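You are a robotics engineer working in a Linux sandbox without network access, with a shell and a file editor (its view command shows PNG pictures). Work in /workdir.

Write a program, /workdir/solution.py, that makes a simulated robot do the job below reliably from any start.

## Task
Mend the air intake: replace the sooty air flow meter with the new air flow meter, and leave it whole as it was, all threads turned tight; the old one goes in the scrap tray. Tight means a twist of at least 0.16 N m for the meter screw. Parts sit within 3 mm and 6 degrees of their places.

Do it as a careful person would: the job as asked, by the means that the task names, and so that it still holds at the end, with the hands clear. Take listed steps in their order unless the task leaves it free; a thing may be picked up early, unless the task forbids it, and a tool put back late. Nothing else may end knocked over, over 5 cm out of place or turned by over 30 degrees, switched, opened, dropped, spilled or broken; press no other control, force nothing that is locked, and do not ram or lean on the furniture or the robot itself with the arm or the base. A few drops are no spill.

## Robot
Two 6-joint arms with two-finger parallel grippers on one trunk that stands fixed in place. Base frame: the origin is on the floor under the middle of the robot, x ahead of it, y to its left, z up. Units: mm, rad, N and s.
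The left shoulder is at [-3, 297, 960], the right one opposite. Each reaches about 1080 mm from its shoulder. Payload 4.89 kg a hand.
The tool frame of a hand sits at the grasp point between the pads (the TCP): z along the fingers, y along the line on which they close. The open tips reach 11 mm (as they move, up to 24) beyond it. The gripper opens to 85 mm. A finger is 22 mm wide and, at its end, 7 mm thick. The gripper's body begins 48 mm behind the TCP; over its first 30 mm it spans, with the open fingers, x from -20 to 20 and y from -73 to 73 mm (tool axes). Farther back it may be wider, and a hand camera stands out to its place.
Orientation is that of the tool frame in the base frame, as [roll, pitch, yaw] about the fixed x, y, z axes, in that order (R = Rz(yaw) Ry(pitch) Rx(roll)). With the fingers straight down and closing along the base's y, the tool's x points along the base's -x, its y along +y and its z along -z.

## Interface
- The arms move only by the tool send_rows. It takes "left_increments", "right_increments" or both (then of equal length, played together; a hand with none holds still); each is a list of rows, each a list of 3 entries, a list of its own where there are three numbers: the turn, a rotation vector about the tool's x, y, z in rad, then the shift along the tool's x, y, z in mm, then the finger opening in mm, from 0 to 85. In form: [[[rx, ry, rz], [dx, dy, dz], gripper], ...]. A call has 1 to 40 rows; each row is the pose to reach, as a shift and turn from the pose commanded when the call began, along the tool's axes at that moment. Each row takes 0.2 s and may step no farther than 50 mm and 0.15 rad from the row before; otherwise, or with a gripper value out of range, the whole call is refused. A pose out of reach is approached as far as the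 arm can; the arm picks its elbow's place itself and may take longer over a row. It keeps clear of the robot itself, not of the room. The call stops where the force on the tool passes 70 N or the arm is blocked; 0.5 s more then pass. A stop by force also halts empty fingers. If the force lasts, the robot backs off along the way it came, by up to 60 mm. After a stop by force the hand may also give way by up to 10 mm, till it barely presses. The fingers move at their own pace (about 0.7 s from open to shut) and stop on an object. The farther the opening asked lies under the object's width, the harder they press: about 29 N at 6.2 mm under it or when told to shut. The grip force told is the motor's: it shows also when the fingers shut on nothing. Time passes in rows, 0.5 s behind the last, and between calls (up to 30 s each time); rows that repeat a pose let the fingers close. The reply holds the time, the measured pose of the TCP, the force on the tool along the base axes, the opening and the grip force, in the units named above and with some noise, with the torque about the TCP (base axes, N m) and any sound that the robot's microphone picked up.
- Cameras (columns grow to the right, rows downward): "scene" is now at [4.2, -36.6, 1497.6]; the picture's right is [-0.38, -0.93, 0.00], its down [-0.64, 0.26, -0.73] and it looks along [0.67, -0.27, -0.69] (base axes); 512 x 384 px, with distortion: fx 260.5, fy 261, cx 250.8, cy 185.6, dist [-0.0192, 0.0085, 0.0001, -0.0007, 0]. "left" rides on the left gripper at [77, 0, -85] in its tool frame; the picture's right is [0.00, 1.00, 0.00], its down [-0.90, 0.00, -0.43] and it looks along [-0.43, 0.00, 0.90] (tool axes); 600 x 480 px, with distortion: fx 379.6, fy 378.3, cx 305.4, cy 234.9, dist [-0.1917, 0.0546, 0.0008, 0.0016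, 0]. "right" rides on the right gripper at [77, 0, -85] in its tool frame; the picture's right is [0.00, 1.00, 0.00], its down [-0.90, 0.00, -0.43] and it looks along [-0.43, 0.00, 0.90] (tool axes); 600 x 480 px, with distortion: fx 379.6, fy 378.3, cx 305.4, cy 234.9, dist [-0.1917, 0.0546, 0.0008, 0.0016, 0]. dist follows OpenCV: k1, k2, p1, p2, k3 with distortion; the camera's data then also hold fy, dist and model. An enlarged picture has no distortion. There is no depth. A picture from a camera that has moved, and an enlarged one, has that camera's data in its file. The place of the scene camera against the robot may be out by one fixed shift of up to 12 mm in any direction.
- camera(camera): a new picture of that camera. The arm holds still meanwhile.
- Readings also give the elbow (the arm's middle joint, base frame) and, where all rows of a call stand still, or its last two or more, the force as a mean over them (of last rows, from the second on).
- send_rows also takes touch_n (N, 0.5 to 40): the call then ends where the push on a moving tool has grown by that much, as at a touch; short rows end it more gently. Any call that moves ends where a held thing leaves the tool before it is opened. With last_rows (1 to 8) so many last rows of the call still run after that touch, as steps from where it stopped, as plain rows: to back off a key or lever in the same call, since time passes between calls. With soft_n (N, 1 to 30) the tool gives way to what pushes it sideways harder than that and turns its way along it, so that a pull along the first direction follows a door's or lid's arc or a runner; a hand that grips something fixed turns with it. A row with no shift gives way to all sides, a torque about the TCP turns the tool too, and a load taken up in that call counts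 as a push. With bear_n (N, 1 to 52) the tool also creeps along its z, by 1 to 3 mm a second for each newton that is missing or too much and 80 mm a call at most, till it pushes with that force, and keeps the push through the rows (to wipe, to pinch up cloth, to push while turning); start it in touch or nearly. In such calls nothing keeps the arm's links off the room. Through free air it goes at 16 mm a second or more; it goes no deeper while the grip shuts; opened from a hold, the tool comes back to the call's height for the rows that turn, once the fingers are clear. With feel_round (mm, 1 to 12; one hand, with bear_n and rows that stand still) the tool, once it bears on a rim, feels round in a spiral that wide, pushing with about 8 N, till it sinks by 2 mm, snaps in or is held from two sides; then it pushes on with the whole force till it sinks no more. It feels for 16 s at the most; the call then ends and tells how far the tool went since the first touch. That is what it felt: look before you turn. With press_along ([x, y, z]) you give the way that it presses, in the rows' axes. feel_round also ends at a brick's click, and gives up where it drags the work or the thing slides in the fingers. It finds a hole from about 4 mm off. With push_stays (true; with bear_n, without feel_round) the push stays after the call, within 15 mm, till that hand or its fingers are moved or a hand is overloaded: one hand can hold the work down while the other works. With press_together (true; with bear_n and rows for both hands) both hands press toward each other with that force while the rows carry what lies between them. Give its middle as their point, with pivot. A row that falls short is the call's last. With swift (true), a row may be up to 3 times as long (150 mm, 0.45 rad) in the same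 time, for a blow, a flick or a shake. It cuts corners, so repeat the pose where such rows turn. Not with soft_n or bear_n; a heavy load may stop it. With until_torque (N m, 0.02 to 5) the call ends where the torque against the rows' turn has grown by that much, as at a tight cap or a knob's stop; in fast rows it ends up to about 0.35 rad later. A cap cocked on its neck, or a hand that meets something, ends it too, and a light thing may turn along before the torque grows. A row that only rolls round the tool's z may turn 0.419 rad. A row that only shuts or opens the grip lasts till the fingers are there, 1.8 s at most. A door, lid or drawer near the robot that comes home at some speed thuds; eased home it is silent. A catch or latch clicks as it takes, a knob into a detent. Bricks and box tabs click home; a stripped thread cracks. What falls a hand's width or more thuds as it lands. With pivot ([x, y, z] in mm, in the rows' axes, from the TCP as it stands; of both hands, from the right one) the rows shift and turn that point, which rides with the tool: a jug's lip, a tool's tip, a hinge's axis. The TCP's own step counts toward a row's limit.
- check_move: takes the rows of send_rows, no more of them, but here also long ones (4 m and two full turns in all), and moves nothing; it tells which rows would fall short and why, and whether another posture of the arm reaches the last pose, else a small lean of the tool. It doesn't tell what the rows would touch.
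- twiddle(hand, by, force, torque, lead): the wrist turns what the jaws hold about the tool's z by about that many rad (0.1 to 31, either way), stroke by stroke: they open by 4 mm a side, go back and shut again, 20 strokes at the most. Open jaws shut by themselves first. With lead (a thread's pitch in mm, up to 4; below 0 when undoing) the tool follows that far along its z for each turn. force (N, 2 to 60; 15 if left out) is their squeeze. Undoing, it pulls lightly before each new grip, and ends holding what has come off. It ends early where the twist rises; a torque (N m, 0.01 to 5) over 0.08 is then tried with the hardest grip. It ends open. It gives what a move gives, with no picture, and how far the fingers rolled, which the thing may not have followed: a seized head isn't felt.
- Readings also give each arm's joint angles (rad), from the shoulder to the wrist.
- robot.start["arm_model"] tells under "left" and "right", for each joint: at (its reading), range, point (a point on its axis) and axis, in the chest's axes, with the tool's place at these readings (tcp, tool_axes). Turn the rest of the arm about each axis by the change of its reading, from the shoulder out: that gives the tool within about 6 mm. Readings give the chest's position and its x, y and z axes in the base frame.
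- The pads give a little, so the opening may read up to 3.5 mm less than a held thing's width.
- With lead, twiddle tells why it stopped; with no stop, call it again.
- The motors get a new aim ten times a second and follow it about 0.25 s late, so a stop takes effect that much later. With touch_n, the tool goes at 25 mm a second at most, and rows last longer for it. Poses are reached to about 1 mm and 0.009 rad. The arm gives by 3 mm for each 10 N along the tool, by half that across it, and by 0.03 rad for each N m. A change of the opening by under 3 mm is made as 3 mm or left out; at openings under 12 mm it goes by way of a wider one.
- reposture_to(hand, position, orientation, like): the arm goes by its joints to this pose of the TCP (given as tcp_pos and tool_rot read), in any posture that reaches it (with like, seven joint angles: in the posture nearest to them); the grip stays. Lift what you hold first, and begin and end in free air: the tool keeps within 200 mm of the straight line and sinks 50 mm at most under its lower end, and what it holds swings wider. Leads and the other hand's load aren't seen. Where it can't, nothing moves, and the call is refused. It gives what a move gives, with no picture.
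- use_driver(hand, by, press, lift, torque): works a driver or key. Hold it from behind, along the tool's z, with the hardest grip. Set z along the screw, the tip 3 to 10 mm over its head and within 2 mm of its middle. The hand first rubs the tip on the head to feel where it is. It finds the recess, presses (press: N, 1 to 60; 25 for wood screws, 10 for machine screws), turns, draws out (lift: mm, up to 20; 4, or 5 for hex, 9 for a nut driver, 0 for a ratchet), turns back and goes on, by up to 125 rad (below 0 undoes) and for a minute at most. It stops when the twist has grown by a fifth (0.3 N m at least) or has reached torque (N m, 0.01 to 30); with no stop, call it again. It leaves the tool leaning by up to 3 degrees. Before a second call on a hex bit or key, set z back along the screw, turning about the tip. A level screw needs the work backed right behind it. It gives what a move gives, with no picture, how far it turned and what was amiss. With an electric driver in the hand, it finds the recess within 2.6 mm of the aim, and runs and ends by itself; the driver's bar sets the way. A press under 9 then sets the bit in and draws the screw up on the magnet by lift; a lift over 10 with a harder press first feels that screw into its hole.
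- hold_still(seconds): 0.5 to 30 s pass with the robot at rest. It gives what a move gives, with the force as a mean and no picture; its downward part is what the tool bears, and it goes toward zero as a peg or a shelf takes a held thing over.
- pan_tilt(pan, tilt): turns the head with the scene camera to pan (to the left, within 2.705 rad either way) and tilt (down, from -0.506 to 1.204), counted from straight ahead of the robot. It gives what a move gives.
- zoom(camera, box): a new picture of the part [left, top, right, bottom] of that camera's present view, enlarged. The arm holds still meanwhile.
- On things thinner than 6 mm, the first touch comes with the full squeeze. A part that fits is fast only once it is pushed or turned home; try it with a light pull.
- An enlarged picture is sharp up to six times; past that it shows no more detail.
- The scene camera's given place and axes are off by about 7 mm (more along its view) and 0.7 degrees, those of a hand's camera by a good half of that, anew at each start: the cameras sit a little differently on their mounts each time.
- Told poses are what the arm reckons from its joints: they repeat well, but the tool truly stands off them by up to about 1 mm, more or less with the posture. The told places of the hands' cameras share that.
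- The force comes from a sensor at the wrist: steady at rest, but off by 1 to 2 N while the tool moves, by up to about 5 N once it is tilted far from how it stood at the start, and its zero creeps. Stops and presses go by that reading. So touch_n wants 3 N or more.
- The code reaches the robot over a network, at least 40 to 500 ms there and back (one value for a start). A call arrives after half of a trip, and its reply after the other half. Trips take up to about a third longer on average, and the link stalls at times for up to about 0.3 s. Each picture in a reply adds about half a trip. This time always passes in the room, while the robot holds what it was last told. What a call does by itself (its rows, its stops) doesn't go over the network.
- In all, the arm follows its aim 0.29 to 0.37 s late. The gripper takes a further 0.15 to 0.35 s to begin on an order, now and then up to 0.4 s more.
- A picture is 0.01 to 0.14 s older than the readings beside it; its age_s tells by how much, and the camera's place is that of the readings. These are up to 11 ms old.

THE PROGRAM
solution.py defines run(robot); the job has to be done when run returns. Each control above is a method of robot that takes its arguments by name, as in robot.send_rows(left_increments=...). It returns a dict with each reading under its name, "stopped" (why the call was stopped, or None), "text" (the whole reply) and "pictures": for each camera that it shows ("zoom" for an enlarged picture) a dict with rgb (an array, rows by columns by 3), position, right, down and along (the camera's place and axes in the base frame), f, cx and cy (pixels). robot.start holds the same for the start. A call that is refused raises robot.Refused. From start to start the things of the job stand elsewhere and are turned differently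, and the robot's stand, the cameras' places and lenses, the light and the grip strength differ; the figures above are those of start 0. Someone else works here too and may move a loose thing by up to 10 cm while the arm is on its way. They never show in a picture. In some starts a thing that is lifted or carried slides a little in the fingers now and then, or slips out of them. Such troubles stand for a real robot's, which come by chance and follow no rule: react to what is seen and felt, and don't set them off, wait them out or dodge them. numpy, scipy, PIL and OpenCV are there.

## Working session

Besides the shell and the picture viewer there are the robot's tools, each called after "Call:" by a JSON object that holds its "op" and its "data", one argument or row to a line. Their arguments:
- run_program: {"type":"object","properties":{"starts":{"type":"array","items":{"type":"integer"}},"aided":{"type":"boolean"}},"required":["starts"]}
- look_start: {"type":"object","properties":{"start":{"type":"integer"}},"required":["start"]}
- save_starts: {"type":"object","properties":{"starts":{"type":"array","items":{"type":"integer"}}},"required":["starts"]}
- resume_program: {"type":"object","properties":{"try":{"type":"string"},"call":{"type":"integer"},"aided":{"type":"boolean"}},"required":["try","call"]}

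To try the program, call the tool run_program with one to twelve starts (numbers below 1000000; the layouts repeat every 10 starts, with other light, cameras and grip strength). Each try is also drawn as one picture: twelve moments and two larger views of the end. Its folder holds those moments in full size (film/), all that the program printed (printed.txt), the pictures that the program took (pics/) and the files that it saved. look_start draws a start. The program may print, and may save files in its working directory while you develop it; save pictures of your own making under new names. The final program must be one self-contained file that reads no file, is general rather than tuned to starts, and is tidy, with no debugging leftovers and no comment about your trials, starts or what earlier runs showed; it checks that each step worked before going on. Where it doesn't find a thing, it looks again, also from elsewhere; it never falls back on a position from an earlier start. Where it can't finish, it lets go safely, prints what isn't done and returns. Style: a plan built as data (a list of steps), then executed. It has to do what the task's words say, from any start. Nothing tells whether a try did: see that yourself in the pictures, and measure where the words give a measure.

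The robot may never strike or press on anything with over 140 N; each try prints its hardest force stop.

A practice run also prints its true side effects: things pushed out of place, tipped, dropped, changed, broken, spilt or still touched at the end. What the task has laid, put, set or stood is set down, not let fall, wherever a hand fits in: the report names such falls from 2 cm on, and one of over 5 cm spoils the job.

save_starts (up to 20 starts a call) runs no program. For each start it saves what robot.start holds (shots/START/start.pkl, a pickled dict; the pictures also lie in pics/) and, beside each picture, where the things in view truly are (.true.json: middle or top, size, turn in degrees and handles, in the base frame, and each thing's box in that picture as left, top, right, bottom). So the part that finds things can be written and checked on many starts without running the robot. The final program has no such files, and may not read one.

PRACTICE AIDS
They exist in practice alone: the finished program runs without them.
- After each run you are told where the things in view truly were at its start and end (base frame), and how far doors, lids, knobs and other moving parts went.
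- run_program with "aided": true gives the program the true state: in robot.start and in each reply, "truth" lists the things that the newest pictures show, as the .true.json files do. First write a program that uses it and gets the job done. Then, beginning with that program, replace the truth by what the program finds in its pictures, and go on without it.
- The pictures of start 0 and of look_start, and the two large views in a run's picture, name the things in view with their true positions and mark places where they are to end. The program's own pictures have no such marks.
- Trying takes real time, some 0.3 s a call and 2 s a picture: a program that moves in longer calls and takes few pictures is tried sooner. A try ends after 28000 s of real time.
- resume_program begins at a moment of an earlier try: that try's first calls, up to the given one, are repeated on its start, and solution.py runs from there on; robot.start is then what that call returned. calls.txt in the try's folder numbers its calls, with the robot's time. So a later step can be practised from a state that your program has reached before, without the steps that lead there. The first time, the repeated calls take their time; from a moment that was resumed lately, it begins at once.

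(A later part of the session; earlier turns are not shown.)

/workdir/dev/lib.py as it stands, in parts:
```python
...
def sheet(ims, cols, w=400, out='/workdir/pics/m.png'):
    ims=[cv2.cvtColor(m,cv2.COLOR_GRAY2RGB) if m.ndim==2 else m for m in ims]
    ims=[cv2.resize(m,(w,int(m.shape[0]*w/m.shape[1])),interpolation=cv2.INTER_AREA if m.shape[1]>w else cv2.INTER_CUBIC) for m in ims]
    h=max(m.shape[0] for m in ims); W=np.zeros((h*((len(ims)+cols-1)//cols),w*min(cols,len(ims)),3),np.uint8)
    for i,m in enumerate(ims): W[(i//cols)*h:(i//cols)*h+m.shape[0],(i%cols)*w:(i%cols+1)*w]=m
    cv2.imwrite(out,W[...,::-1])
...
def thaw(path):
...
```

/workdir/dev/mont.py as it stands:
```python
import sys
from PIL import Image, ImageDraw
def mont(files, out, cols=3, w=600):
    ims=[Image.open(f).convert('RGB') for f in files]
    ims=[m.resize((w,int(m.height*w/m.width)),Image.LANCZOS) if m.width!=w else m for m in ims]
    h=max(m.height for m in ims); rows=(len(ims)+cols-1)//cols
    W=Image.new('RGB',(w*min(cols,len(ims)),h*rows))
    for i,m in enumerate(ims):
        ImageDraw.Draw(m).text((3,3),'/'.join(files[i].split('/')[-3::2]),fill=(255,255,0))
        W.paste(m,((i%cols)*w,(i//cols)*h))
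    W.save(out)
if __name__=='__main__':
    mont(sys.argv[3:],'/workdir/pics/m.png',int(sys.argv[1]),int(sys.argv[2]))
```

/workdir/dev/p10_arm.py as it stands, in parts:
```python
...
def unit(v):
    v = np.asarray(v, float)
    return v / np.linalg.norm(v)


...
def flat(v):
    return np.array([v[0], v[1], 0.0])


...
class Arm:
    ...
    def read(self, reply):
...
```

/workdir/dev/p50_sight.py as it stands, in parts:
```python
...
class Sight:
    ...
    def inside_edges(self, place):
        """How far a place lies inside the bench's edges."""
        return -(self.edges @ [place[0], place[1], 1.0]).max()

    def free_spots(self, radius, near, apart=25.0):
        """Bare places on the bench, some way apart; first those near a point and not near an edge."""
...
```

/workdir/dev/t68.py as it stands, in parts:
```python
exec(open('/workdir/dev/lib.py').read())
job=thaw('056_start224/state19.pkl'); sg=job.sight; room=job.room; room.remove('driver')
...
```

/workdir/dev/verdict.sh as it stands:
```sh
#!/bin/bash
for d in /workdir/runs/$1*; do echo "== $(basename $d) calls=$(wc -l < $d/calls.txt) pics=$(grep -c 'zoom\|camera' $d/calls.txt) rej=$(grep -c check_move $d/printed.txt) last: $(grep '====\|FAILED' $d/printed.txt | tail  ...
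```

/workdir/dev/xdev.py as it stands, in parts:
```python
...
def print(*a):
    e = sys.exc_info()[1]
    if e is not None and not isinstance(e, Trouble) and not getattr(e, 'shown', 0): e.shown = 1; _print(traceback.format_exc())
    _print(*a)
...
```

```bash
cd /workdir; dev/verdict.sh 058 6; head -60 runs/058_start122/printed.txt | cut -c1-400
```

```text
== 058_start120 calls=549 pics=133 rej=3 last: ==== 21 take the hands clear
   tighten True m=-0.01  0.12  0.29;   tighten True m=0.04 0.07 0.26; h=10.34  h=10.61 
== 058_start121 calls=896 pics=232 rej=4 last: ==== 21 take the hands clear
      4 park the first screw in the new meter: the screw does not stand in the new meter's ear
      1 park the second screw in the new meter: the driver does not turn the screw out
      2 park the second screw in the new meter: the left fingers did not close on the driver's blade
   tighten True m=-0.1   0.12  0.27;   tighten True m=-0.02  0.14  0.23; h=9.07  h=9.21 
== 058_start122 calls=99 pics=27 rej=0 last: FAILED choose where to pass the driver
      7 choose where to pass the driver: there is no room to pass the driver from hand to hand

== 058_start123 calls=588 pics=142 rej=0 last: ==== 21 take the hands clear
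   tighten True m=-0.02  0.2   0.42;   tighten True m=-0.06  0.23  0.82; h=10.31  h=10.25 
== 058_start124 calls=595 pics=144 rej=0 last: ==== 21 take the hands clear
      1 stand the new meter in the meter stand: the hand cannot get at the new meter
   tighten True m=-0.03  0.08  0.2 ;   tighten True m=-0.08  0.17  0.26; h=9.90  h=10.31 
== 058_start125 calls=545 pics=132 rej=2 last: ==== 21 take the hands clear
   tighten True m=-0.11  0.14  0.27;   tighten True m=-0.08  0.15  0.26; h=10.58  h=10.48 
== 058_start126 calls=586 pics=137 rej=3 last: ==== 21 take the hands clear
   tighten True m=0.   0.12 0.27;   tighten True m=0.06 0.09 0.38; h=9.76  h=9.72 
== 058_start127 calls=557 pics=135 rej=3 last: ==== 21 take the hands clear
   tighten True m=-0.12  0.05  0.24;   tighten True m=-0.08  0.07  0.29; h=9.07  h=8.79 
== 058_start128 calls=576 pics=137 rej=0 last: ==== 21 take the hands clear
   tighten True m=0.12 0.23 0.37;   tighten True m=0.13 0.13 0.63; h=9.45  h=8.65 
== 058_start129 calls=545 pics=133 rej=0 last: ==== 21 take the hands clear
   tighten True m=0.   0.27 0.3 ;   tighten True m=0.03 0.11 0.23; h=9.12  h=9.18 
== 058_start130 calls=557 pics=134 rej=3 last: ==== 21 take the hands clear
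   tighten True m=-0.09  0.32  0.46;   tighten True m=-0.08  0.26  0.39; h=9.30  h=9.70 
== 058_start131 calls=558 pics=137 rej=0 last: ==== 21 take the hands clear
   tighten True m=-0.1   0.07  0.26;   tighten True m=-0.07  0.2   0.26; h=10.23  h=9.45 
[   0    0.0] ==== 0 look over the bench
[   6    3.7] survey [] -> None {'left arm': P([0. 0. 0.] y0.0 t0.0), 'bench': P([789.95   1.93 739.27] y0.0 t0.0), 'stand': P([789.95   1.93 739.27] y140.7 t0.0), 'intake': P([ 886.52 -222.14  834.27] y-42.1 t0.0), 'leaflet': P([1097.17  -69.89  739.27] y-36.4 t0.0), 'tray': P([ 974.67 -430.32  739.27] y148.9 t0.0), 'driver': P([1076.93 -285.09  744.27] y-14.3 t0.0), 'rack': P([1074.51 -297.53  7
[   6    3.7] ==== 1 calibrate the hand's camera
[  27   29.4] calibrate [] -> None mount [-0.72 -0.38  0.27] [1.95 0.25 0.81] {'left arm': P([0. 0. 0.] y0.0 t0.0), 'bench': P([772.54  25.33 740.6 ] y0.0 t0.0), 'stand': P([772.54  25.33 740.6 ] y141.5 t0.0), 'intake': P([ 878.21 -193.69  835.6 ] y-42.1 t0.0), 'leaflet': P([1088.07  -41.87  740.6 ] y-36.4 t0.0), 'tray': P([ 966.1  -401.81  740.6 ] y148.9 t0.0), 'driver': P([1067.69 -256.56  745.6
[  27   29.4] ==== 2 find the old meter in the intake
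[  39   44.2]   see_screw [P([ 878.21 -193.69  835.6 ] y-42.1 t0.0), 0, 20.00] -> [ 869.95 -176.08  844.66]  
[  45   51.3]   see_screw [P([ 878.21 -193.69  835.6 ] y-42.1 t0.0), 1, 20.00] -> [ 893.65 -222.11  844.31]  
[  46   51.3] find_seat [] -> [[ 869.95 -176.08  844.66], [ 893.65 -222.11  844.31]]  
[  46   51.3] ==== 3 stand the new meter in the meter stand
[  58   62.3]   find_loose [new meter] -> P([903.95  49.48 766.18] y-134.2 t65.9)  cpu 5.4
[  58   62.3]        shares [0.63, 0.46, 0.26, 0.26, 0.41, 0.32, 0.63, 0.63, 0.27, 0.34, 0.42, 0.41]
[  58   62.3] find_near [new meter] -> P([903.95  49.48 766.18] y-134.2 t65.9)  cpu 5.4
[  58   62.3]      shares [0.63, 0.46, 0.26, 0.26, 0.41, 0.32, 0.63, 0.63, 0.27, 0.34, 0.42, 0.41]
[  58   62.3] choose_grasp RAISED the hand cannot get at the new meter
[  58   62.3] choose_grasp  -> G(w16.0 z[-0.6  0.8  0. ] y[ 0.8  0.6 -0. ])  
[  61   71.4]   still_there [new meter] -> True  
[  61   71.4]        shares [0.97]
[  62   74.6]   feel [P([884.42  59.89 777.59] y-25.0 t155.6), 6.00, 5.00] -> -0.09 r p=[884.6  59.7 777.6] f=[0.8 0.5 0.7] m=[-0.07  0.1  -0.03] w=30.0 q5=-2.26 
[  63   75.9]   grip [0.00] -> 17.10 r p=[884.6  59.7 777.5] f=[0.4 0.6 1.1] m=[-0.1   0.06 -0.03] w=17.1 q5=-2.26 
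[  63   75.9] take [new meter, G(w16.0 z[-0.6  0.8  0. ] y[ 0.8  0.6 -0. ])] -> None  
[  64   80.0] feel [P([884.5   59.81 862.57] y-24.9 t155.6), 15.00, 5.00] -> -0.23 r p=[884.6  59.9 862.8] f=[ 0.1  0.3 -1. ] m=[-0.07 -0.05 -0.02] w=17.1 q5=-2.26 
[  64   80.0] place_for_load  -> None  
[  64   80.0]   place_for_load  -> None  
[  64   80.0]   place_for_load  -> P([632.59 -68.6  764.43] y171.2 t67.0)  
[  67   87.5]        stop: stopped in row 17 (right hand): the force on the tool changed by as much as was asked; the commanded pose now lies on the row's line, as far along as the tool g
[  67   87.5]   feel [P([629.9  -47.13 768.3 ] y-81.6 t157.0), 5.00, 2.50] -> 9.61 r p=[629.6 -46.6 777.9] f=[0.5 0.  0.7] m=[0.07 0.02 0.03] w=17.1 q5=-1.17 
[  68   88.8]     grip [31.10] -> 31.20 r p=[629.6 -46.6 777.9] f=[0.5 0.  0.4] m=[0.05 0.02 0.02] w=31.2 q5=-1.17 
[  69   90.4]   let_go [] -> None  
[  69   90.4] lay_handier [] -> None  
[  75   97.8] find_near [new meter] -> P([633.35 -67.66 763.88] y169.7 t66.0)  
[  75   97.8]      shares [0.82]
[  75   97.8] choose_grasp  -> G(w28.0 z[ 0.    0.5  -0.87] y[-1.  0.  0.])  
[  78  101.4]   still_there [new meter] -> True  
[  78  101.4]        shares [0.86]
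[  79  104.6]   feel [P([643.24 -94.67 783.78] y61.1 t134.5), 6.00, 5.00] -> -0.04 r p=[643.5 -95.  783.3] f=[-0.2  1.8  0.6] m=[-0.19  0.01  0.06] w=42.0 q5=1.83 
[  80  106.5]   grip [0.00] -> 27.90 r p=[643.6 -95.1 783.6] f=[-0.1  1.5  1.2] m=[-0.11  0.03  0.06] w=27.9 q5=1.83 
[  80  106.5] take [new meter, G(w28.0 z[ 0.    0.5  -0.87] y[-1.  0.  0.])] -> None  
[  81  110.7] feel [P([643.38 -94.84 868.64] y61.1 t134.5), 15.00, 5.00] -> -0.06 r p=[643.2 -94.6 868.7] f=[-0.5  1.5 -0.7] m=[-0.08  0.03  0.02] w=27.9 q5=1.83 
[  81  110.7] place_for_load  -> P([750.15  -2.86 790.6 ] y-60.0 t0.0)  
[  84  115.8] still_stands [stand] -> True  
[  85  122.8]      stop: stopped in row 32 (right hand): the force on the tool changed by as much as was asked; the commanded pose now lies on the row's line, as far along as the tool g
[  85  122.8] feel [P([742.83  -7.08 816.59] y-150.0 t150.0), 5.00, 2.50] -> 8.01 r p=[743.3  -6.5 824.6] f=[0.  1.2 0.9] m=[-0.16 -0.02 -0.1 ] w=27.9 q5=-0.15 
[  86  124.1]   grip [41.90] -> 42.00 r p=[743.3  -6.5 824.5] f=[-0.6  1.4  0. ] m=[-0.2  -0.06 -0.1 ] w=42.0 q5=-0.15 
[  87  125.8] let_go [] -> None  
[  93  134.5] find_near [new meter] -> P([750.2   -2.61 790.6 ] y-60.5 t0.0)  
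[  93  134.5]      shares [0.81, 0.82]
[  93  134.5] ==== 4 choose where to pass the driver
choose where to pass the driver: there is no room to pass the driver from hand to hand
[  94  137.4] recover [] -> None  
choose where to pass the driver: there is no room to pass the driver from hand to hand
[  95  140.0] recover [] -> None  
choose where to pass the driver: there is no room to pass the driver from hand to hand
[  96  142.6] recover [] -> None  
choose where to pass the driver: there is no room to pass the driver from hand to hand
[  97  145.3] recover [] -> None  
choose where to pass the driver: there is no room to pass the driver from hand to hand
[  98  147.8] recover [] -> None  
choose where to pass the driver: there is no room to pass the driver from hand to hand
[  99  150.4] recover [] -> None  
choose where to pass the driver: there is no room to pass the driver from hand to hand
```

```bash
cd /workdir; cat dev/lib.py | head -60; cat > dev/t69.py <<'EOF'
exec(open('/workdir/dev/lib.py').read())
job=thaw('058_start122/state4.pkl'); sg=job.sight; room=job.room
print({k:v.pose for k,v in room.things.items()})
stand=room['stand'].p
aside = stand + 240.0 * unit(flat(stand - room["intake"].p))
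print('aside',aside)
sp=sg.free_spots(70.0, aside); print(len(sp)); 
for s in sp: print(s, np.linalg.norm(s-stand).round(), sg.inside_edges(s).round())
im=np.full((900,900,3),255,np.uint8)
def px(p): return (int(450-(p[1]+100)*0.55), int(850-(p[0]-100)*0.55))
for b in sg.bare: cv2.circle(im,px(b),2,(0,int(min(255,b[3]*2)),200) if b[3]<=70 else (0,160,0),-1)
for s in sp: cv2.circle(im,px(s),3,(255,0,0),-1)
for k,v in room.things.items(): cv2.putText(im,k,px(v.pose.p),0,0.4,(0,0,0))
sheet([im,sg.overview[0].rgb,sg.overview[1].rgb],3,600)
EOF
python3 dev/t69.py
```

```text
import glob
exec(''.join(open('/workdir/dev/'+f).read() for f in sorted(x.split('/')[-1] for x in glob.glob('/workdir/dev/p[0-9][0-9]_*.py'))))
import pickle, json, time
np.set_printoptions(suppress=True, precision=3, linewidth=160)
def loadpic(path):
    from PIL import Image
    d=json.load(open(path.replace('.png','.json'))); d['rgb']=np.array(Image.open(path).convert('RGB')); return d
def sheet(ims, cols, w=400, out='/workdir/pics/m.png'):
    ims=[cv2.cvtColor(m,cv2.COLOR_GRAY2RGB) if m.ndim==2 else m for m in ims]
    ims=[cv2.resize(m,(w,int(m.shape[0]*w/m.shape[1])),interpolation=cv2.INTER_AREA if m.shape[1]>w else cv2.INTER_CUBIC) for m in ims]
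    h=max(m.shape[0] for m in ims); W=np.zeros((h*((len(ims)+cols-1)//cols),w*min(cols,len(ims)),3),np.uint8)
    for i,m in enumerate(ims): W[(i//cols)*h:(i//cols)*h+m.shape[0],(i%cols)*w:(i%cols+1)*w]=m
    cv2.imwrite(out,W[...,::-1])
def draw(im, view, pts, col=(255,255,0), r=0):
    for q in view.project(np.asarray(pts).reshape(-1,3)):
        if np.all(np.abs(q)<5000): cv2.circle(im,(int(q[0]*8),int(q[1]*8)),max(6,r*8),col,-1 if r==0 else 1,cv2.LINE_AA,3)
def ring(c,r,n=60):
    a=np.linspace(0,2*np.pi,n); return np.asarray(c)+r*np.stack([np.cos(a),np.sin(a),0*a],-1)
def data(s): return pickle.load(open(f'/workdir/runs/014_start{s}/data.pkl','rb'))
def wire(im, view, parts, pose, col=(255,255,0)):
    for part in parts:
        h=cv2.convexHull(np.round(np.clip(view.project(pose(part)),-4000,4000)*8).astype(np.int32)); cv2.polylines(im,[h],True,col,1,cv2.LINE_AA,3)
class NoRobot:
    class Refused(Exception): pass
def thaw(path):
    refs = {}
    def dec(e):
        if e[0] == 'SPY': return NoRobot()
        if e[0] == 'NT': return globals()[e[1]](*[dec(x) for x in e[2]])
        if e[0] == 'REF': return refs[e[1]]
        if e[0] == 'OBJ':
            o = refs[e[2]] = object.__new__(globals()[e[1]])
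            for k, v in e[3].items(): o.__dict__[k] = dec(v)
            if e[1] == 'Room': o.__dict__.setdefault('failures', [])
            return o
        if e[0] == 'D': return {k: dec(v) for k, v in e[1].items()}
        if e[0] == 'L': return [dec(v) for v in e[1]]
        if e[0] == 'T': return tuple(dec(v) for v in e[1])
        return e[1]
    return dec(pickle.load(open('/workdir/runs/'+path,'rb'))[2])
Pose.__repr__ = lambda s: f"P({s.p} y{math.degrees(s.yaw):.1f} t{math.degrees(s.tilt):.1f})"
def handview(job, path, width=85.0):
    d=loadpic('/workdir/runs/'+path); eye=job.sight.eye
    v=View(d, eye.mount); v.load=[]
    if 'right' in path or 'wide' in d:
        tool=Pose(v.told_p, v.told_R) @ eye.in_tool.inverse(); v.hand=hand_parts(tool,width)[:2]
    else: v.hand=[]
    return v
def triples(path='/workdir/dev/triples.pkl'):
    for tag,V,things,P in pickle.load(open(path,'rb')):
        views=[]
        for d in V: v=object.__new__(View); v.__dict__.update(d); views.append(v)
        room=Room()
        for k,(p,R) in things.items(): room.put(k,Pose(p,R),BENCH if k=='bench' else None)
        s=object.__new__(Sight); s.room=room
        yield tag,views,s,Pose(*P)
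{'left arm': P([0. 0. 0.] y0.0 t0.0), 'bench': P([772.539  25.332 740.597] y0.0 t0.0), 'stand': P([772.539  25.332 740.597] y141.5 t0.0), 'intake': P([ 884.264 -197.316  835.597] y-44.7 t0.0), 'leaflet': P([1088.073  -41.866  740.597] y-36.4 t0.0), 'tray': P([ 966.098 -401.812  740.597] y148.9 t0.0), 'driver': P([1067.694 -256.556  745.597] y-14.3 t0.0), 'rack': P([1065.744 -268.996  740.597] y95.7 t0.0), 'old meter': P([ 884.264 -197.316  835.597] y-44.7 t0.0), 'new meter': P([750.203  -2.614 790.597] y-60.5 t0.0)}
aside [664.899 239.84  740.597]
40
[722.539 235.332 740.597] 216.0 191.0
[712.539 205.332 740.597] 190.0 205.0
[702.539 175.332 740.597] 166.0 219.0
[742.539 255.332 740.597] 232.0 191.0
[742.539 215.332 740.597] 192.0 219.0
[732.539 185.332 740.597] 165.0 233.0
[762.539 235.332 740.597] 210.0 219.0
[692.539 145.332 740.597] 144.0 233.0
[722.539 155.332 740.597] 139.0 247.0
[762.539 195.332 740.597] 170.0 247.0
[782.539 255.332 740.597] 230.0 214.0
[782.539 215.332 740.597] 190.0 247.0
[672.539 115.332 740.597] 135.0 240.0
[802.539 235.332 740.597] 212.0 241.0
[802.539 195.332 740.597] 173.0 276.0
[812.539 265.332 740.597] 243.0 221.0
[662.539  85.332 740.597] 125.0 224.0
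[822.539 215.332 740.597] 196.0 269.0
[832.539 245.332 740.597] 228.0 247.0
[842.539 195.332 740.597] 184.0 276.0
[852.539 225.332 740.597] 215.0 247.0
[852.539 265.332 740.597] 253.0 219.0
[642.539  45.332 740.597] 132.0 182.0
[872.539 245.332 740.597] 242.0 219.0
[872.539 205.332 740.597] 206.0 247.0
[882.539 275.332 740.597] 273.0 191.0
[892.539 225.332 740.597] 233.0 219.0
[892.539 185.332 740.597] 200.0 247.0
[902.539 255.332 740.597] 264.0 191.0
[912.539 205.332 740.597] 228.0 219.0
[922.539 235.332 740.597] 258.0 191.0
[922.539 275.332 740.597] 292.0 163.0
[942.539 255.332 740.597] 286.0 163.0
[952.539 285.332 740.597] 316.0 134.0
[622.539 -34.668 740.597] 162.0 113.0
[622.539 -64.668 740.597] 175.0 92.0
[1002.539  -74.668  740.597] 251.0 347.0
[1022.539  -94.668  740.597] 277.0 346.0
[1042.539 -114.668  740.597] 304.0 345.0
[1072.539 -124.668  740.597] 335.0 330.0
```

```bash
cd /workdir; awk '/==== 7/,/==== 11/' runs/058_start121/printed.txt | grep -v 'shares\|stop:' | cut -c1-210 | head -190
```

```text
[  99  144.1] ==== 7 undo the first screw
[ 104  147.9]   check_move False P([502.17 156.28 996.33] y139.3 t144.0) right hand would fall short: row 10 (row 10: the arm would meet the other arm; short by 4.0 mm and 0.209 rad; no clear posture reaches th
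[ 107  152.1] find_near [driver] -> P([532.98 128.32 806.65] y75.2 t0.4)  
[ 107  152.1] choose_grasp  -> G(w27.0 z[ 0. -0. -1.] y[0.87 0.5  0.  ])  
[ 110  154.0]   still_there [driver] -> True  
[ 111  157.2]   feel [P([532.29 128.1  905.22] y-164.8 t179.6), 6.00, 5.00] -> -0.32 r p=[532.4 127.9 904.9] f=[-0.8  0.2 -0.2] m=[-0.02 -0.09  0.01] w=40.8 q5=0.41 
[ 112  158.6]   grip [0.00] -> 26.80 r p=[532.5 127.9 905. ] f=[-0.4  1.   0.3] m=[-0.25 -0.18 -0.01] w=26.8 q5=0.41 
[ 112  158.6] take [driver, G(w27.0 z[ 0. -0. -1.] y[0.87 0.5  0.  ])] -> None  
[ 113  160.4] grip [66.00] -> 65.50 l p=[531.3 136.6 846.6] f=[-3.9  2.6  2.4] m=[ 0.22 -0.17  0.38] w=65.5 q5=-1.32 
[ 114  164.5] feel [P([532.36 128.01 990.1 ] y-164.7 t179.6), 15.00, 5.00] -> 0.40 r p=[532.1 127.6 989.7] f=[-0.3 -0.1 -1.3] m=[ 0.02 -0.04 -0.01] w=26.8 q5=0.41 
[ 115  164.5] see_handle [] -> P([-0.04  0.16 99.11] y120.0 t179.7)  
[ 118  166.6]   see_handle [] -> P([-0.04 -0.28 99.43] y120.0 t179.7)  
[ 119  166.6] inspect_driver [] -> [P([ 0.85 -0.45 99.43] y120.0 t179.7), 0.99]  
[ 122  172.2] see_handle [] -> P([-0.2   0.48 97.84] y120.0 t179.7)  
[ 124  178.9] stroke [[ 799.43 -247.98  846.66], -4.71, 12, 0.55] -> 10.77 r p=[ 798.8 -247.5  941.1] f=[-0.2 -0.1  9.8] m=[-0.02  0.01  0.01] w=26.8 q5=-2.35 
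[ 126  182.6] see_handle [] -> P([-0.18  0.28 97.97] y120.0 t179.7)  
[ 127  187.3] stroke [[ 799.43 -247.98  847.17], -4.71, 12, 0.55] -> 11.28 r p=[ 798.8 -247.6  941.6] f=[-0.5 -0.2  8.7] m=[-0.01 -0.02  0.  ] w=26.8 q5=-2.36 
[ 129  191.0] see_handle [] -> P([-0.11  0.13 98.  ] y120.0 t179.6)  
[ 130  195.8] stroke [[ 799.43 -247.98  847.97], -4.71, 12, 0.55] -> 12.08 r p=[ 798.3 -247.4  942.4] f=[-0.5 -0.6  8.9] m=[ 0.   -0.06 -0.01] w=26.8 q5=-2.36 
[ 132  199.5] see_handle [] -> P([ 0.01  0.23 97.88] y120.0 t179.6)  
[ 133  204.2] stroke [[ 799.43 -247.98  848.46], -4.71, 12, 0.55] -> 12.57 r p=[ 799.4 -247.6  942.9] f=[-1.8 -0.1  8.5] m=[0.01 0.11 0.  ] w=26.8 q5=-2.35 
[ 135  207.9] see_handle [] -> P([-0.    0.29 97.67] y120.0 t179.6)  
[ 136  212.6] stroke [[ 799.43 -247.98  848.86], -4.71, 12, 0.55] -> 12.97 r p=[ 798.8 -247.3  943.3] f=[-1.4  0.5  8. ] m=[-0.04  0.12  0.  ] w=26.8 q5=-2.35 
[ 138  216.3] see_handle [] -> P([-0.05  0.54 97.63] y120.0 t179.7)  
[ 139  221.0] stroke [[ 799.43 -247.98  849.57], -4.71, 12, 0.55] -> 13.68 r p=[ 798.3 -247.4  944. ] f=[-0.6  0.1  9.3] m=[-0.06  0.09  0.  ] w=26.8 q5=-2.36 
[ 141  224.7] see_handle [] -> P([ 0.35  0.34 97.78] y120.0 t179.6)  
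[ 142  229.5] stroke [[ 799.43 -247.98  850.07], -4.71, 12, 0.55] -> 14.17 r p=[ 798.7 -247.8  944.5] f=[-0.8  0.2  9.1] m=[-0.06  0.12  0.  ] w=26.8 q5=-2.36 
[ 144  233.2] see_handle [] -> P([-0.12  0.67 97.66] y120.0 t179.7)  
[ 145  237.9] stroke [[ 799.43 -247.98  850.76], -4.71, 12, 0.55] -> 14.87 r p=[ 799.2 -247.9  945.2] f=[-0.6  0.7  7. ] m=[ 0.12  0.08 -0.01] w=26.8 q5=-2.36 
[ 147  241.6] see_handle [] -> P([ 0.06  0.81 97.83] y120.0 t179.7)  
[ 148  246.4] stroke [[ 799.43 -247.98  850.87], -4.71, 12, 0.55] -> 14.98 r p=[ 799.  -246.8  945.3] f=[-0.5 -0.4 10. ] m=[-0.03  0.04  0.  ] w=26.8 q5=-2.35 
[ 149  249.1] feel [P([ 798.44 -247.32  972.3 ] y-41.8 t179.7), 22.00, 3.00] -> 1.31 r p=[ 798.7 -247.   971. ] f=[ 0.   0.1 -0.8] m=[ 0.    0.01 -0.01] w=26.8 q5=-2.35 
[ 149  249.1] ==== 8 undo the second screw
[ 152  252.7]   see_handle [] -> P([ 0.14  0.46 98.39] y120.0 t179.7)  
[ 153  252.7] inspect_driver [] -> [P([ 0.52  0.61 98.39] y120.0 t179.7), 0.81]  
[ 156  261.6] see_handle [] -> P([ 0.12  0.37 97.93] y120.0 t179.5)  
[ 158  268.3] stroke [[ 822.54 -294.15  846.01], -4.71, 12, 0.55] -> 10.12 r p=[ 822.6 -293.8  941. ] f=[-1.6 -0.3  9.7] m=[0.01 0.09 0.01] w=26.8 q5=-2.36 
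[ 160  272.0] see_handle [] -> P([-0.08  0.41 98.05] y120.0 t179.5)  
[ 161  276.8] stroke [[ 822.54 -294.15  846.51], -4.71, 12, 0.55] -> 10.62 r p=[ 822.9 -293.5  941.5] f=[-1.8 -0.2  9.6] m=[ 0.04  0.11 -0.01] w=26.8 q5=-2.35 
[ 163  280.7] see_handle [] -> P([ 0.03  0.51 97.3 ] y120.0 t179.6)  
[ 164  285.4] stroke [[ 822.54 -294.15  848.21], -4.71, 12, 0.55] -> 12.32 r p=[ 822.5 -293.3  942.1] f=[-1.3 -0.7  8.2] m=[-0.02  0.1   0.01] w=26.8 q5=-2.36 
[ 166  289.1] see_handle [] -> P([-0.47  0.22 97.73] y120.0 t179.6)  
[ 167  293.9] stroke [[ 822.54 -294.15  848.8 ], -4.71, 12, 0.55] -> 12.91 r p=[ 822.4 -293.7  942.7] f=[-1.5 -0.2 10.1] m=[0.03 0.11 0.01] w=26.8 q5=-2.36 
[ 169  297.6] see_handle [] -> P([ 0.16  0.08 98.24] y120.0 t179.5)  
[ 170  302.4] stroke [[ 822.54 -294.15  848.56], -4.71, 12, 0.55] -> 12.67 r p=[ 822.5 -293.5  943.4] f=[-1.  -0.2  7.9] m=[-0.02  0.1   0.  ] w=26.8 q5=-2.35 
[ 171  305.1] feel [P([ 822.66 -293.39  971.03] y-45.7 t180.0), 22.00, 3.00] -> 2.53 r p=[ 822.3 -293.7  968.5] f=[-0.3  0.4 -0.6] m=[-0.06 -0.05  0.  ] w=26.8 q5=-2.35 
[ 171  305.1] ==== 9 park the first screw in the new meter
[ 171  305.1]   place_for_load  -> P([532.96 129.41 805.89] y135.0 t0.0)  
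[ 174  309.7]   see_handle [] -> P([ 0.05 -0.26 98.13] y120.0 t179.5)  
[ 177  314.7]   feel [P([534.03 129.26 904.13] y-105.0 t179.7), 6.00, 5.00] -> 0.27 r p=[534.2 129.  904.4] f=[-0.5 -0.1 -0.4] m=[-0.02 -0.06  0.01] w=26.8 q5=-0.64 
[ 178  316.4]   grip [0.00] -> 5.50 l p=[532.  136.6 846.6] f=[-0.8  3.7  2. ] m=[ 0.15 -0.06  0.37] w=5.5 q5=-1.32 
[ 179  317.5]     grip [40.80] -> 41.20 r p=[534.3 128.9 904.4] f=[-0.2  0.3  0.1] m=[-0.05 -0.03  0.  ] w=41.2 q5=-0.64 
[ 180  319.2]   let_go [] -> None  
[ 180  319.2] pass_driver [None] -> True  
[ 186  327.5] find_near [new meter] -> P([651.09 -94.85 790.89] y-59.8 t0.0)  
[ 189  329.6] see_loose_screw [P([ 813.47 -269.31  835.89] y-45.3 t0.0), 0] -> [ 799.43 -247.97  850.89]  
[ 192  334.6]   feel [P([ 796.97 -245.48  867.36] y134.7 t180.0), 5.00, 2.00] -> 0.55 r p=[ 796.5 -245.5  867.9] f=[ 0.1 -0.2  0.2] m=[0.03 0.02 0.02] w=20.5 q5=0.85 
[ 193  336.0]   grip [0.00] -> 8.80 r p=[ 796.6 -245.6  868. ] f=[ 0.3 -0.1  0.1] m=[0.02 0.   0.01] w=8.8 q5=0.84 
[ 194  338.7]   feel [P([ 796.79 -245.52  892.62] y134.6 t180.0), 15.00, 2.50] -> -0.08 r p=[ 796.5 -245.9  892.7] f=[-0.1 -0.1 -0.4] m=[0.02 0.   0.  ] w=8.8 q5=0.84 
[ 194  338.7] take_screw [P([ 813.47 -269.31  835.89] y-45.3 t0.0), 0] -> True  
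[ 197  341.7]   inspect_screw [] -> [[0.   0.14 0.  ], [0.24 0.5  0.19], 0.48]  
[ 199  345.4]   feel [P([639.43 -65.84 822.92] y120.2 t172.0), 3.00, 1.00] -> 5.39 r p=[639.7 -66.1 828.3] f=[ 0.1 -0.2  0.2] m=[0.03 0.03 0.02] w=8.8 q5=1.45 
[ 202  350.5]   feel [P([638.83 -64.81 822.75] y120.2 t172.0), 3.00, 1.00] -> 0.25 r p=[638.9 -64.7 823. ] f=[0.1 0.  0. ] m=[0.01 0.02 0.01] w=8.8 q5=1.45 
[ 203  351.8]   grip [20.00] -> 19.50 r p=[638.8 -64.7 823.1] f=[-0.1 -0.2  0.1] m=[0.04 0.01 0.01] w=19.5 q5=1.45 
[ 204  353.2] insert_screw [P([651.09 -94.85 790.89] y-59.8 t0.0), 0] -> None  
[ 222  371.1] see_loose_screw [P([651.09 -94.85 790.89] y-59.8 t0.0), 0] -> None  
park the first screw in the new meter: the screw does not stand in the new meter's ear
[ 224  374.7]   grip [60.00] -> 59.50 r p=[ 617.3 -116.4  894.1] f=[ 0.1 -0.4  0.1] m=[0.06 0.01 0.01] w=59.5 q5=2.36 
[ 224  374.7] recover [] -> None  
[ 231  383.6] find_near [new meter] -> P([651.01 -94.8  790.89] y-60.1 t0.0)  
[ 249  406.6] see_loose_screw [P([ 813.47 -269.31  835.89] y-45.3 t0.0), 0] -> None  
[ 267  424.6] see_loose_screw [P([ 813.47 -269.31  835.89] y-45.3 t0.0), 0] -> None  
[ 285  443.1] see_loose_screw [P([651.01 -94.8  790.89] y-60.1 t0.0), 0] -> None  
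park the first screw in the new meter: the screw does not stand in the new meter's ear
[ 286  445.3] recover [] -> None  
[ 293  454.2] find_near [new meter] -> P([650.86 -94.65 790.89] y-59.7 t0.0)  
[ 311  477.2] see_loose_screw [P([ 813.47 -269.31  835.89] y-45.3 t0.0), 0] -> None  
[ 329  495.2] see_loose_screw [P([ 813.47 -269.31  835.89] y-45.3 t0.0), 0] -> None  
[ 347  513.8] see_loose_screw [P([650.86 -94.65 790.89] y-59.7 t0.0), 0] -> None  
park the first screw in the new meter: the screw does not stand in the new meter's ear
[ 348  516.0] recover [] -> None  
[ 355  525.1] find_near [new meter] -> P([650.95 -94.78 790.89] y-59.9 t0.0)  
[ 373  548.0] see_loose_screw [P([ 813.47 -269.31  835.89] y-45.3 t0.0), 0] -> None  
[ 391  566.1] see_loose_screw [P([ 813.47 -269.31  835.89] y-45.3 t0.0), 0] -> None  
[ 409  584.5] see_loose_screw [P([650.95 -94.78 790.89] y-59.9 t0.0), 0] -> None  
park the first screw in the new meter: the screw does not stand in the new meter's ear
[ 410  586.7] recover [] -> None  
[ 417  595.7] find_near [new meter] -> P([651.12 -94.66 790.89] y-60.1 t0.0)  
[ 435  618.6] see_loose_screw [P([ 813.47 -269.31  835.89] y-45.3 t0.0), 0] -> None  
[ 453  636.7] see_loose_screw [P([ 813.47 -269.31  835.89] y-45.3 t0.0), 0] -> None  
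[ 462  647.6] see_loose_screw [P([651.12 -94.66 790.89] y-60.1 t0.0), 0] -> [640.4  -68.1  805.89]  
[ 462  647.6] ==== 10 park the second screw in the new meter
[ 469  656.6] find_near [new meter] -> P([651.18 -94.75 790.89] y-59.8 t0.0)  
[ 472  663.2] see_loose_screw [P([ 813.47 -269.31  835.89] y-45.3 t0.0), 1] -> [ 823.02 -294.46  850.89]  
[ 475  668.3]   feel [P([ 825.49 -296.95  867.36] y-45.3 t180.0), 5.00, 2.00] -> -0.06 r p=[ 826.2 -297.1  867.3] f=[ 0.   0.2 -0.2] m=[-0.03 -0.01  0.03] w=19.5 q5=-2.36 
[ 476  669.6]   grip [0.00] -> 8.80 r p=[ 826.2 -297.3  867.3] f=[-0.4 -0.8  0. ] m=[0.06 0.01 0.04] w=8.8 q5=-2.36 
[ 477  671.2]   feel [P([ 825.8  -297.07  892.33] y-45.4 t180.0), 15.00, 2.50] -> 25.03 r p=[ 826.1 -297.2  867.3] f=[-2.5  0.6  0.2] m=[-0.06  0.02  0.03] w=8.8 q5=-2.36 
[ 478  672.4]   grip [20.00] -> 19.50 r p=[ 825.3 -296.9  868.3] f=[-0.5  0.2  0.2] m=[-0.02 -0.08  0.02] w=19.5 q5=-2.36 
[ 479  673.9] take_screw [P([ 813.47 -269.31  835.89] y-45.3 t0.0), 1] -> False  
[ 484  678.1]   check_move False P([502.15 155.84 996.94] y139.3 t144.0) right hand would fall short: row 10 (row 10: the arm would meet the other arm; short by 4.0 mm and 0.209 rad; no clear posture reaches th
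[ 487  682.6] find_near [driver] -> P([533.09 128.8  806.67] y133.7 t0.5)  
[ 487  682.6] choose_grasp  -> G(w27.0 z[-0. -0. -1.] y[ 0.87 -0.5   0.  ])  
[ 490  684.5]   still_there [driver] -> True  
[ 491  687.5]   feel [P([532.19 128.79 905.23] y-166.3 t179.5), 6.00, 5.00] -> -0.23 r p=[532.6 128.9 905. ] f=[ 0.3  0.4 -0.1] m=[-0.05  0.04  0.03] w=40.8 q5=0.44 
[ 492  689.0]   grip [0.00] -> 26.80 r p=[532.6 128.9 905.1] f=[0.3 0.3 0.8] m=[0.05 0.07 0.03] w=26.8 q5=0.44 
[ 492  689.0] take [driver, G(w27.0 z[-0. -0. -1.] y[ 0.87 -0.5   0.  ])] -> None  
[ 493  690.7] grip [66.00] -> 66.00 l p=[531.1 136.2 846.2] f=[-3.9  2.2  2.2] m=[ 0.23 -0.2   0.39] w=66.0 q5=-1.31 
[ 494  694.8] feel [P([532.37 128.84 990.16] y-166.4 t179.4), 15.00, 5.00] -> 0.46 r p=[532.6 128.3 989.7] f=[ 0.2  0.1 -0.8] m=[-0.01  0.02  0.01] w=26.8 q5=0.44 
[ 495  694.8] see_handle [] -> P([ 0.58  0.34 99.16] y60.0 t179.7)  
[ 498  696.9]   see_handle [] -> P([ 0.79 -0.01 99.47] y60.0 t179.6)  
[ 499  696.9] inspect_driver [] -> [P([ 2.32 -0.11 99.47] y60.0 t179.6), 0.97]  
[ 502  702.5] see_handle [] -> P([ 1.15  0.46 98.08] y60.0 t179.4)  
[ 504  708.7] stroke [[ 823.02 -294.46  849.33], -4.71, 12, 0.55] -> 13.44 r p=[ 821.5 -292.4  944. ] f=[-1.7  0.1 10.1] m=[0.03 0.13 0.01] w=26.8 q5=-2.35 
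[ 506  712.4] see_handle [] -> P([ 0.94  0.39 98.18] y60.0 t179.5)  
[ 507  717.1] stroke [[ 823.02 -294.46  849.82], -4.71, 12, 0.55] -> 13.93 r p=[ 822.  -292.5  944.5] f=[-1.6  0.7  8. ] m=[0.05 0.1  0.03] w=26.8 q5=-2.35 
[ 509  720.8] see_handle [] -> P([ 0.94  0.46 98.35] y60.0 t179.5)  
[ 510  725.6] stroke [[ 823.02 -294.46  850.33], -4.71, 12, 0.55] -> 14.44 r p=[ 821.5 -292.7  945. ] f=[-1.2  0.1  8.6] m=[-0.12  0.09  0.03] w=26.8 q5=-2.36 
[ 512  729.3] see_handle [] -> P([ 0.86  0.38 97.89] y60.0 t179.5)  
[ 513  734.0] stroke [[ 823.02 -294.46  850.62], -4.71, 12, 0.55] -> 14.73 r p=[ 822.1 -292.7  945.3] f=[-1.3  0.2  8. ] m=[-0.02  0.16  0.02] w=26.8 q5=-2.36 
[ 515  737.7] see_handle [] -> P([ 0.66  0.57 97.88] y60.0 t179.5)  
[ 516  742.4] stroke [[ 823.02 -294.46  853.41], -4.71, 12, 0.55] -> 17.52 r p=[ 820.6 -292.4  948.1] f=[-3.2  0.2 10. ] m=[-0.03  0.3   0.01] w=26.8 q5=-2.35 
[ 518  746.1] see_handle [] -> P([ 0.95  0.47 98.39] y60.0 t179.5)  
[ 519  750.8] stroke [[ 823.02 -294.46  850.12], -4.71, 12, 0.55] -> 14.23 r p=[ 822.3 -292.7  944.8] f=[-1.4  0.6 10.1] m=[-0.03  0.18  0.01] w=26.8 q5=-2.36 
[ 520  753.5] feel [P([ 821.29 -293.12  971.77] y-45.1 t179.9), 22.00, 3.00] -> 1.48 r p=[ 821.6 -293.   970.3] f=[-0.3  0.3 -1. ] m=[-0.03 -0.04  0.  ] w=26.8 q5=-2.36 
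park the second screw in the new meter: the driver does not turn the screw out
[ 521  755.5] recover [] -> None  
[ 521  755.5]   place_for_load  -> P([532.96 129.41 805.89] y-165.0 t0.0)  
[ 524  759.7]   see_handle [] -> P([ 0.75 -0.01 98.55] y60.0 t179.5)  
[ 527  764.4]   feel [P([533.72 131.13 903.98] y-105.0 t179.6), 6.00, 5.00] -> -0.28 r p=[534.6 131.3 903.7] f=[-0.2  0.4 -0.4] m=[-0.04 -0.02  0.03] w=23.5 q5=-0.63 
[ 528  765.9]   grip [0.00] -> 31.20 l p=[532.  136.6 846.3] f=[-1.   3.3  1.4] m=[ 0.12 -0.15  0.3 ] w=31.2 q5=-1.31 
[ 529  767.4]   grip [66.00] -> 66.50 l p=[532.  136.6 846.3] f=[-3.8  2.2  1.4] m=[ 0.13 -0.22  0.36] w=66.5 q5=-1.31 
[ 529  767.4] pass_driver RAISED the left fingers did not close on the driver's blade
park the second screw in the new meter: the left fingers did not close on the driver's blade
[ 530  769.4] recover [] -> None  
[ 530  769.4]   place_for_load  -> P([532.96 129.41 805.89] y-165.0 t0.0)  
[ 533  770.9]   see_handle [] -> P([ 14.03   0.12 131.45] y60.1 t173.4)  
[ 536  775.4]   feel [P([533.24 128.19 938.08] y-105.0 t173.4), 6.00, 5.00] -> 0.02 r p=[533.9 128.2 938.1] f=[-0.4  0.4 -0.1] m=[-0.05 -0.06  0.02] w=23.5 q5=-0.66 
[ 537  777.1]   grip [0.00] -> 24.00 l p=[532.5 137.  846.4] f=[0.6 4.2 1.9] m=[ 0.11 -0.16  0.41] w=24.0 q5=-1.31 
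[ 538  779.4]   grip [66.00] -> 65.50 l p=[532.5 137.3 846.2] f=[-3.7  2.4  1.9] m=[ 0.17 -0.2   0.35] w=65.5 q5=-1.31 
[ 538  779.4] pass_driver RAISED the left fingers did not close on the driver's blade
park the second screw in the new meter: the left fingers did not close on the driver's blade
[ 539  781.5] recover [] -> None  
[ 539  781.5]   place_for_load  -> P([532.96 129.41 805.89] y-165.0 t0.0)  
[ 542  782.8]   see_handle [] -> P([  2.37   0.66 144.  ] y60.0 t179.8)  
[ 545  787.4]   feel [P([534.2  132.04 949.88] y-105.0 t179.8), 6.00, 5.00] -> 0.51 r p=[534.1 132.7 950.4] f=[ 0.   0.3 -0.8] m=[-0.03  0.    0.02] w=23.5 q5=-0.64 
[ 546  789.2]   grip [0.00] -> 5.50 l p=[532.7 137.5 845.3] f=[-3.7  4.5  1.5] m=[0.02 0.15 0.33] w=5.5 q5=-1.32 
[ 547  791.8]     grip [37.50] -> 37.50 r p=[533.7 131.6 952.8] f=[-0.3  0.4  0.4] m=[-0.05 -0.04  0.03] w=37.5 q5=-0.62 
[ 549  794.4]   let_go [] -> None  
[ 549  794.4] pass_driver [None] -> True  
[ 555  802.0] find_near [new meter] -> P([650.92 -94.85 790.89] y-59.9 t0.0)  
[ 558  808.5] see_loose_screw [P([ 813.47 -269.31  835.89] y-45.3 t0.0), 1] -> [ 823.13 -294.22  850.89]  
[ 561  813.5]   feel [P([ 825.59 -296.71  867.36] y-45.3 t180.0), 5.00, 2.00] -> 0.34 r p=[ 825.7 -296.7  867.7] f=[-0.2  0.2  0.1] m=[-0.02 -0.02  0.02] w=19.5 q5=-2.36 
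[ 562  814.9]   grip [0.00] -> 8.80 r p=[ 825.8 -296.8  867.6] f=[-0.3  0.4 -0.1] m=[-0.05 -0.05  0.01] w=8.8 q5=-2.36 
[ 563  817.6]   feel [P([ 825.66 -296.73  892.48] y-45.4 t180.0), 15.00, 2.50] -> -0.32 r p=[ 825.5 -296.7  892.8] f=[-0.3  0.3  0.2] m=[-0.03 -0.04  0.  ] w=8.8 q5=-2.36 
[ 563  817.6] take_screw [P([ 813.47 -269.31  835.89] y-45.3 t0.0), 1] -> True  
[ 566  821.0]   inspect_screw [] -> [[0. 0. 0.], [0.24 0.5  0.19], 0.74]  
[ 568  825.4]   feel [P([ 655.23 -124.22  823.2 ] y-59.9 t180.0), 3.00, 1.00] -> -0.10 r p=[ 655.3 -124.2  823.1] f=[0.  0.1 0.6] m=[-0.04 -0.01  0.02] w=8.8 q5=-1.84 
[ 569  826.5]   grip [20.00] -> 19.50 r p=[ 655.3 -124.1  823.1] f=[-0.2  0.1  0.3] m=[-0.03 -0.03  0.01] w=19.5 q5=-1.84 
[ 570  828.0] insert_screw [P([650.92 -94.85 790.89] y-59.9 t0.0), 1] -> None  
[ 573  829.5] see_loose_screw [P([650.92 -94.85 790.89] y-59.9 t0.0), 1] -> [ 652.81 -120.97  805.89]  
[ 573  829.5] ==== 11 stand the old meter in the meter stand
```

```bash
cd /workdir; cp pics/m.png pics/m122.png; cat dev/pic_at.py; python3 dev/pic_at.py 058_start121 204 223; python3 dev/pic_at.py 058_start121 453 463
```

```text
"""pic_at.py run lo hi ... : picture files taken between these call numbers"""
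import sys,glob,re
run=sys.argv[1]; r=list(map(int,sys.argv[2:]))
calls=[(int(l.split()[0]),l.split()[3]) for l in open(f'/workdir/runs/{run}/calls.txt') if l.split()[0].isdigit()]
shots=[n for n,name in calls if name in('zoom','camera')]
files=[f for f in sorted(glob.glob(f'/workdir/runs/{run}/pics/*.png'),key=lambda f:int(f.split('/')[-1].split('_')[0])) if '/000_' not in f]
if len(shots)!=len(files): print('mismatch',len(shots),len(files),file=sys.stderr)
print(' '.join(f for n,f in zip(shots,files) if any(a<=n<=b for a,b in zip(r[::2],r[1::2]))))
/workdir/runs/058_start121/pics/241_zoom.png /workdir/runs/058_start121/pics/244_zoom.png /workdir/runs/058_start121/pics/247_zoom.png /workdir/runs/058_start121/pics/251_zoom.png /workdir/runs/058_start121/pics/254_zoom.png /workdir/runs/058_start121/pics/257_zoom.png
/workdir/runs/058_start121/pics/497_zoom.png /workdir/runs/058_start121/pics/500_zoom.png /workdir/runs/058_start121/pics/504_zoom.png /workdir/runs/058_start121/pics/507_zoom.png
```

View /workdir/pics/m122.png

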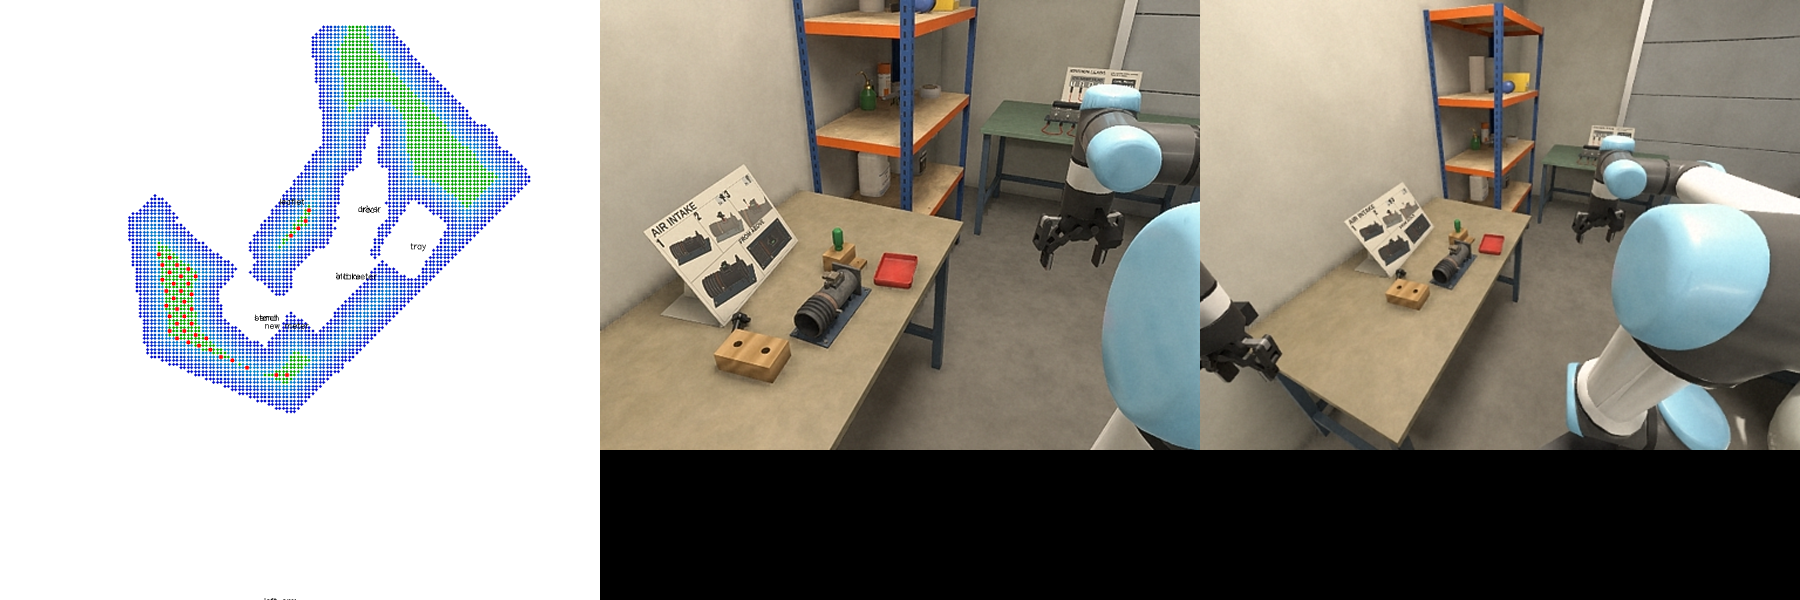

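```bash
cd /workdir; python3 dev/mont.py 5 380 $(python3 dev/pic_at.py 058_start121 204 223 453 463)
```

```text
(no output)
```

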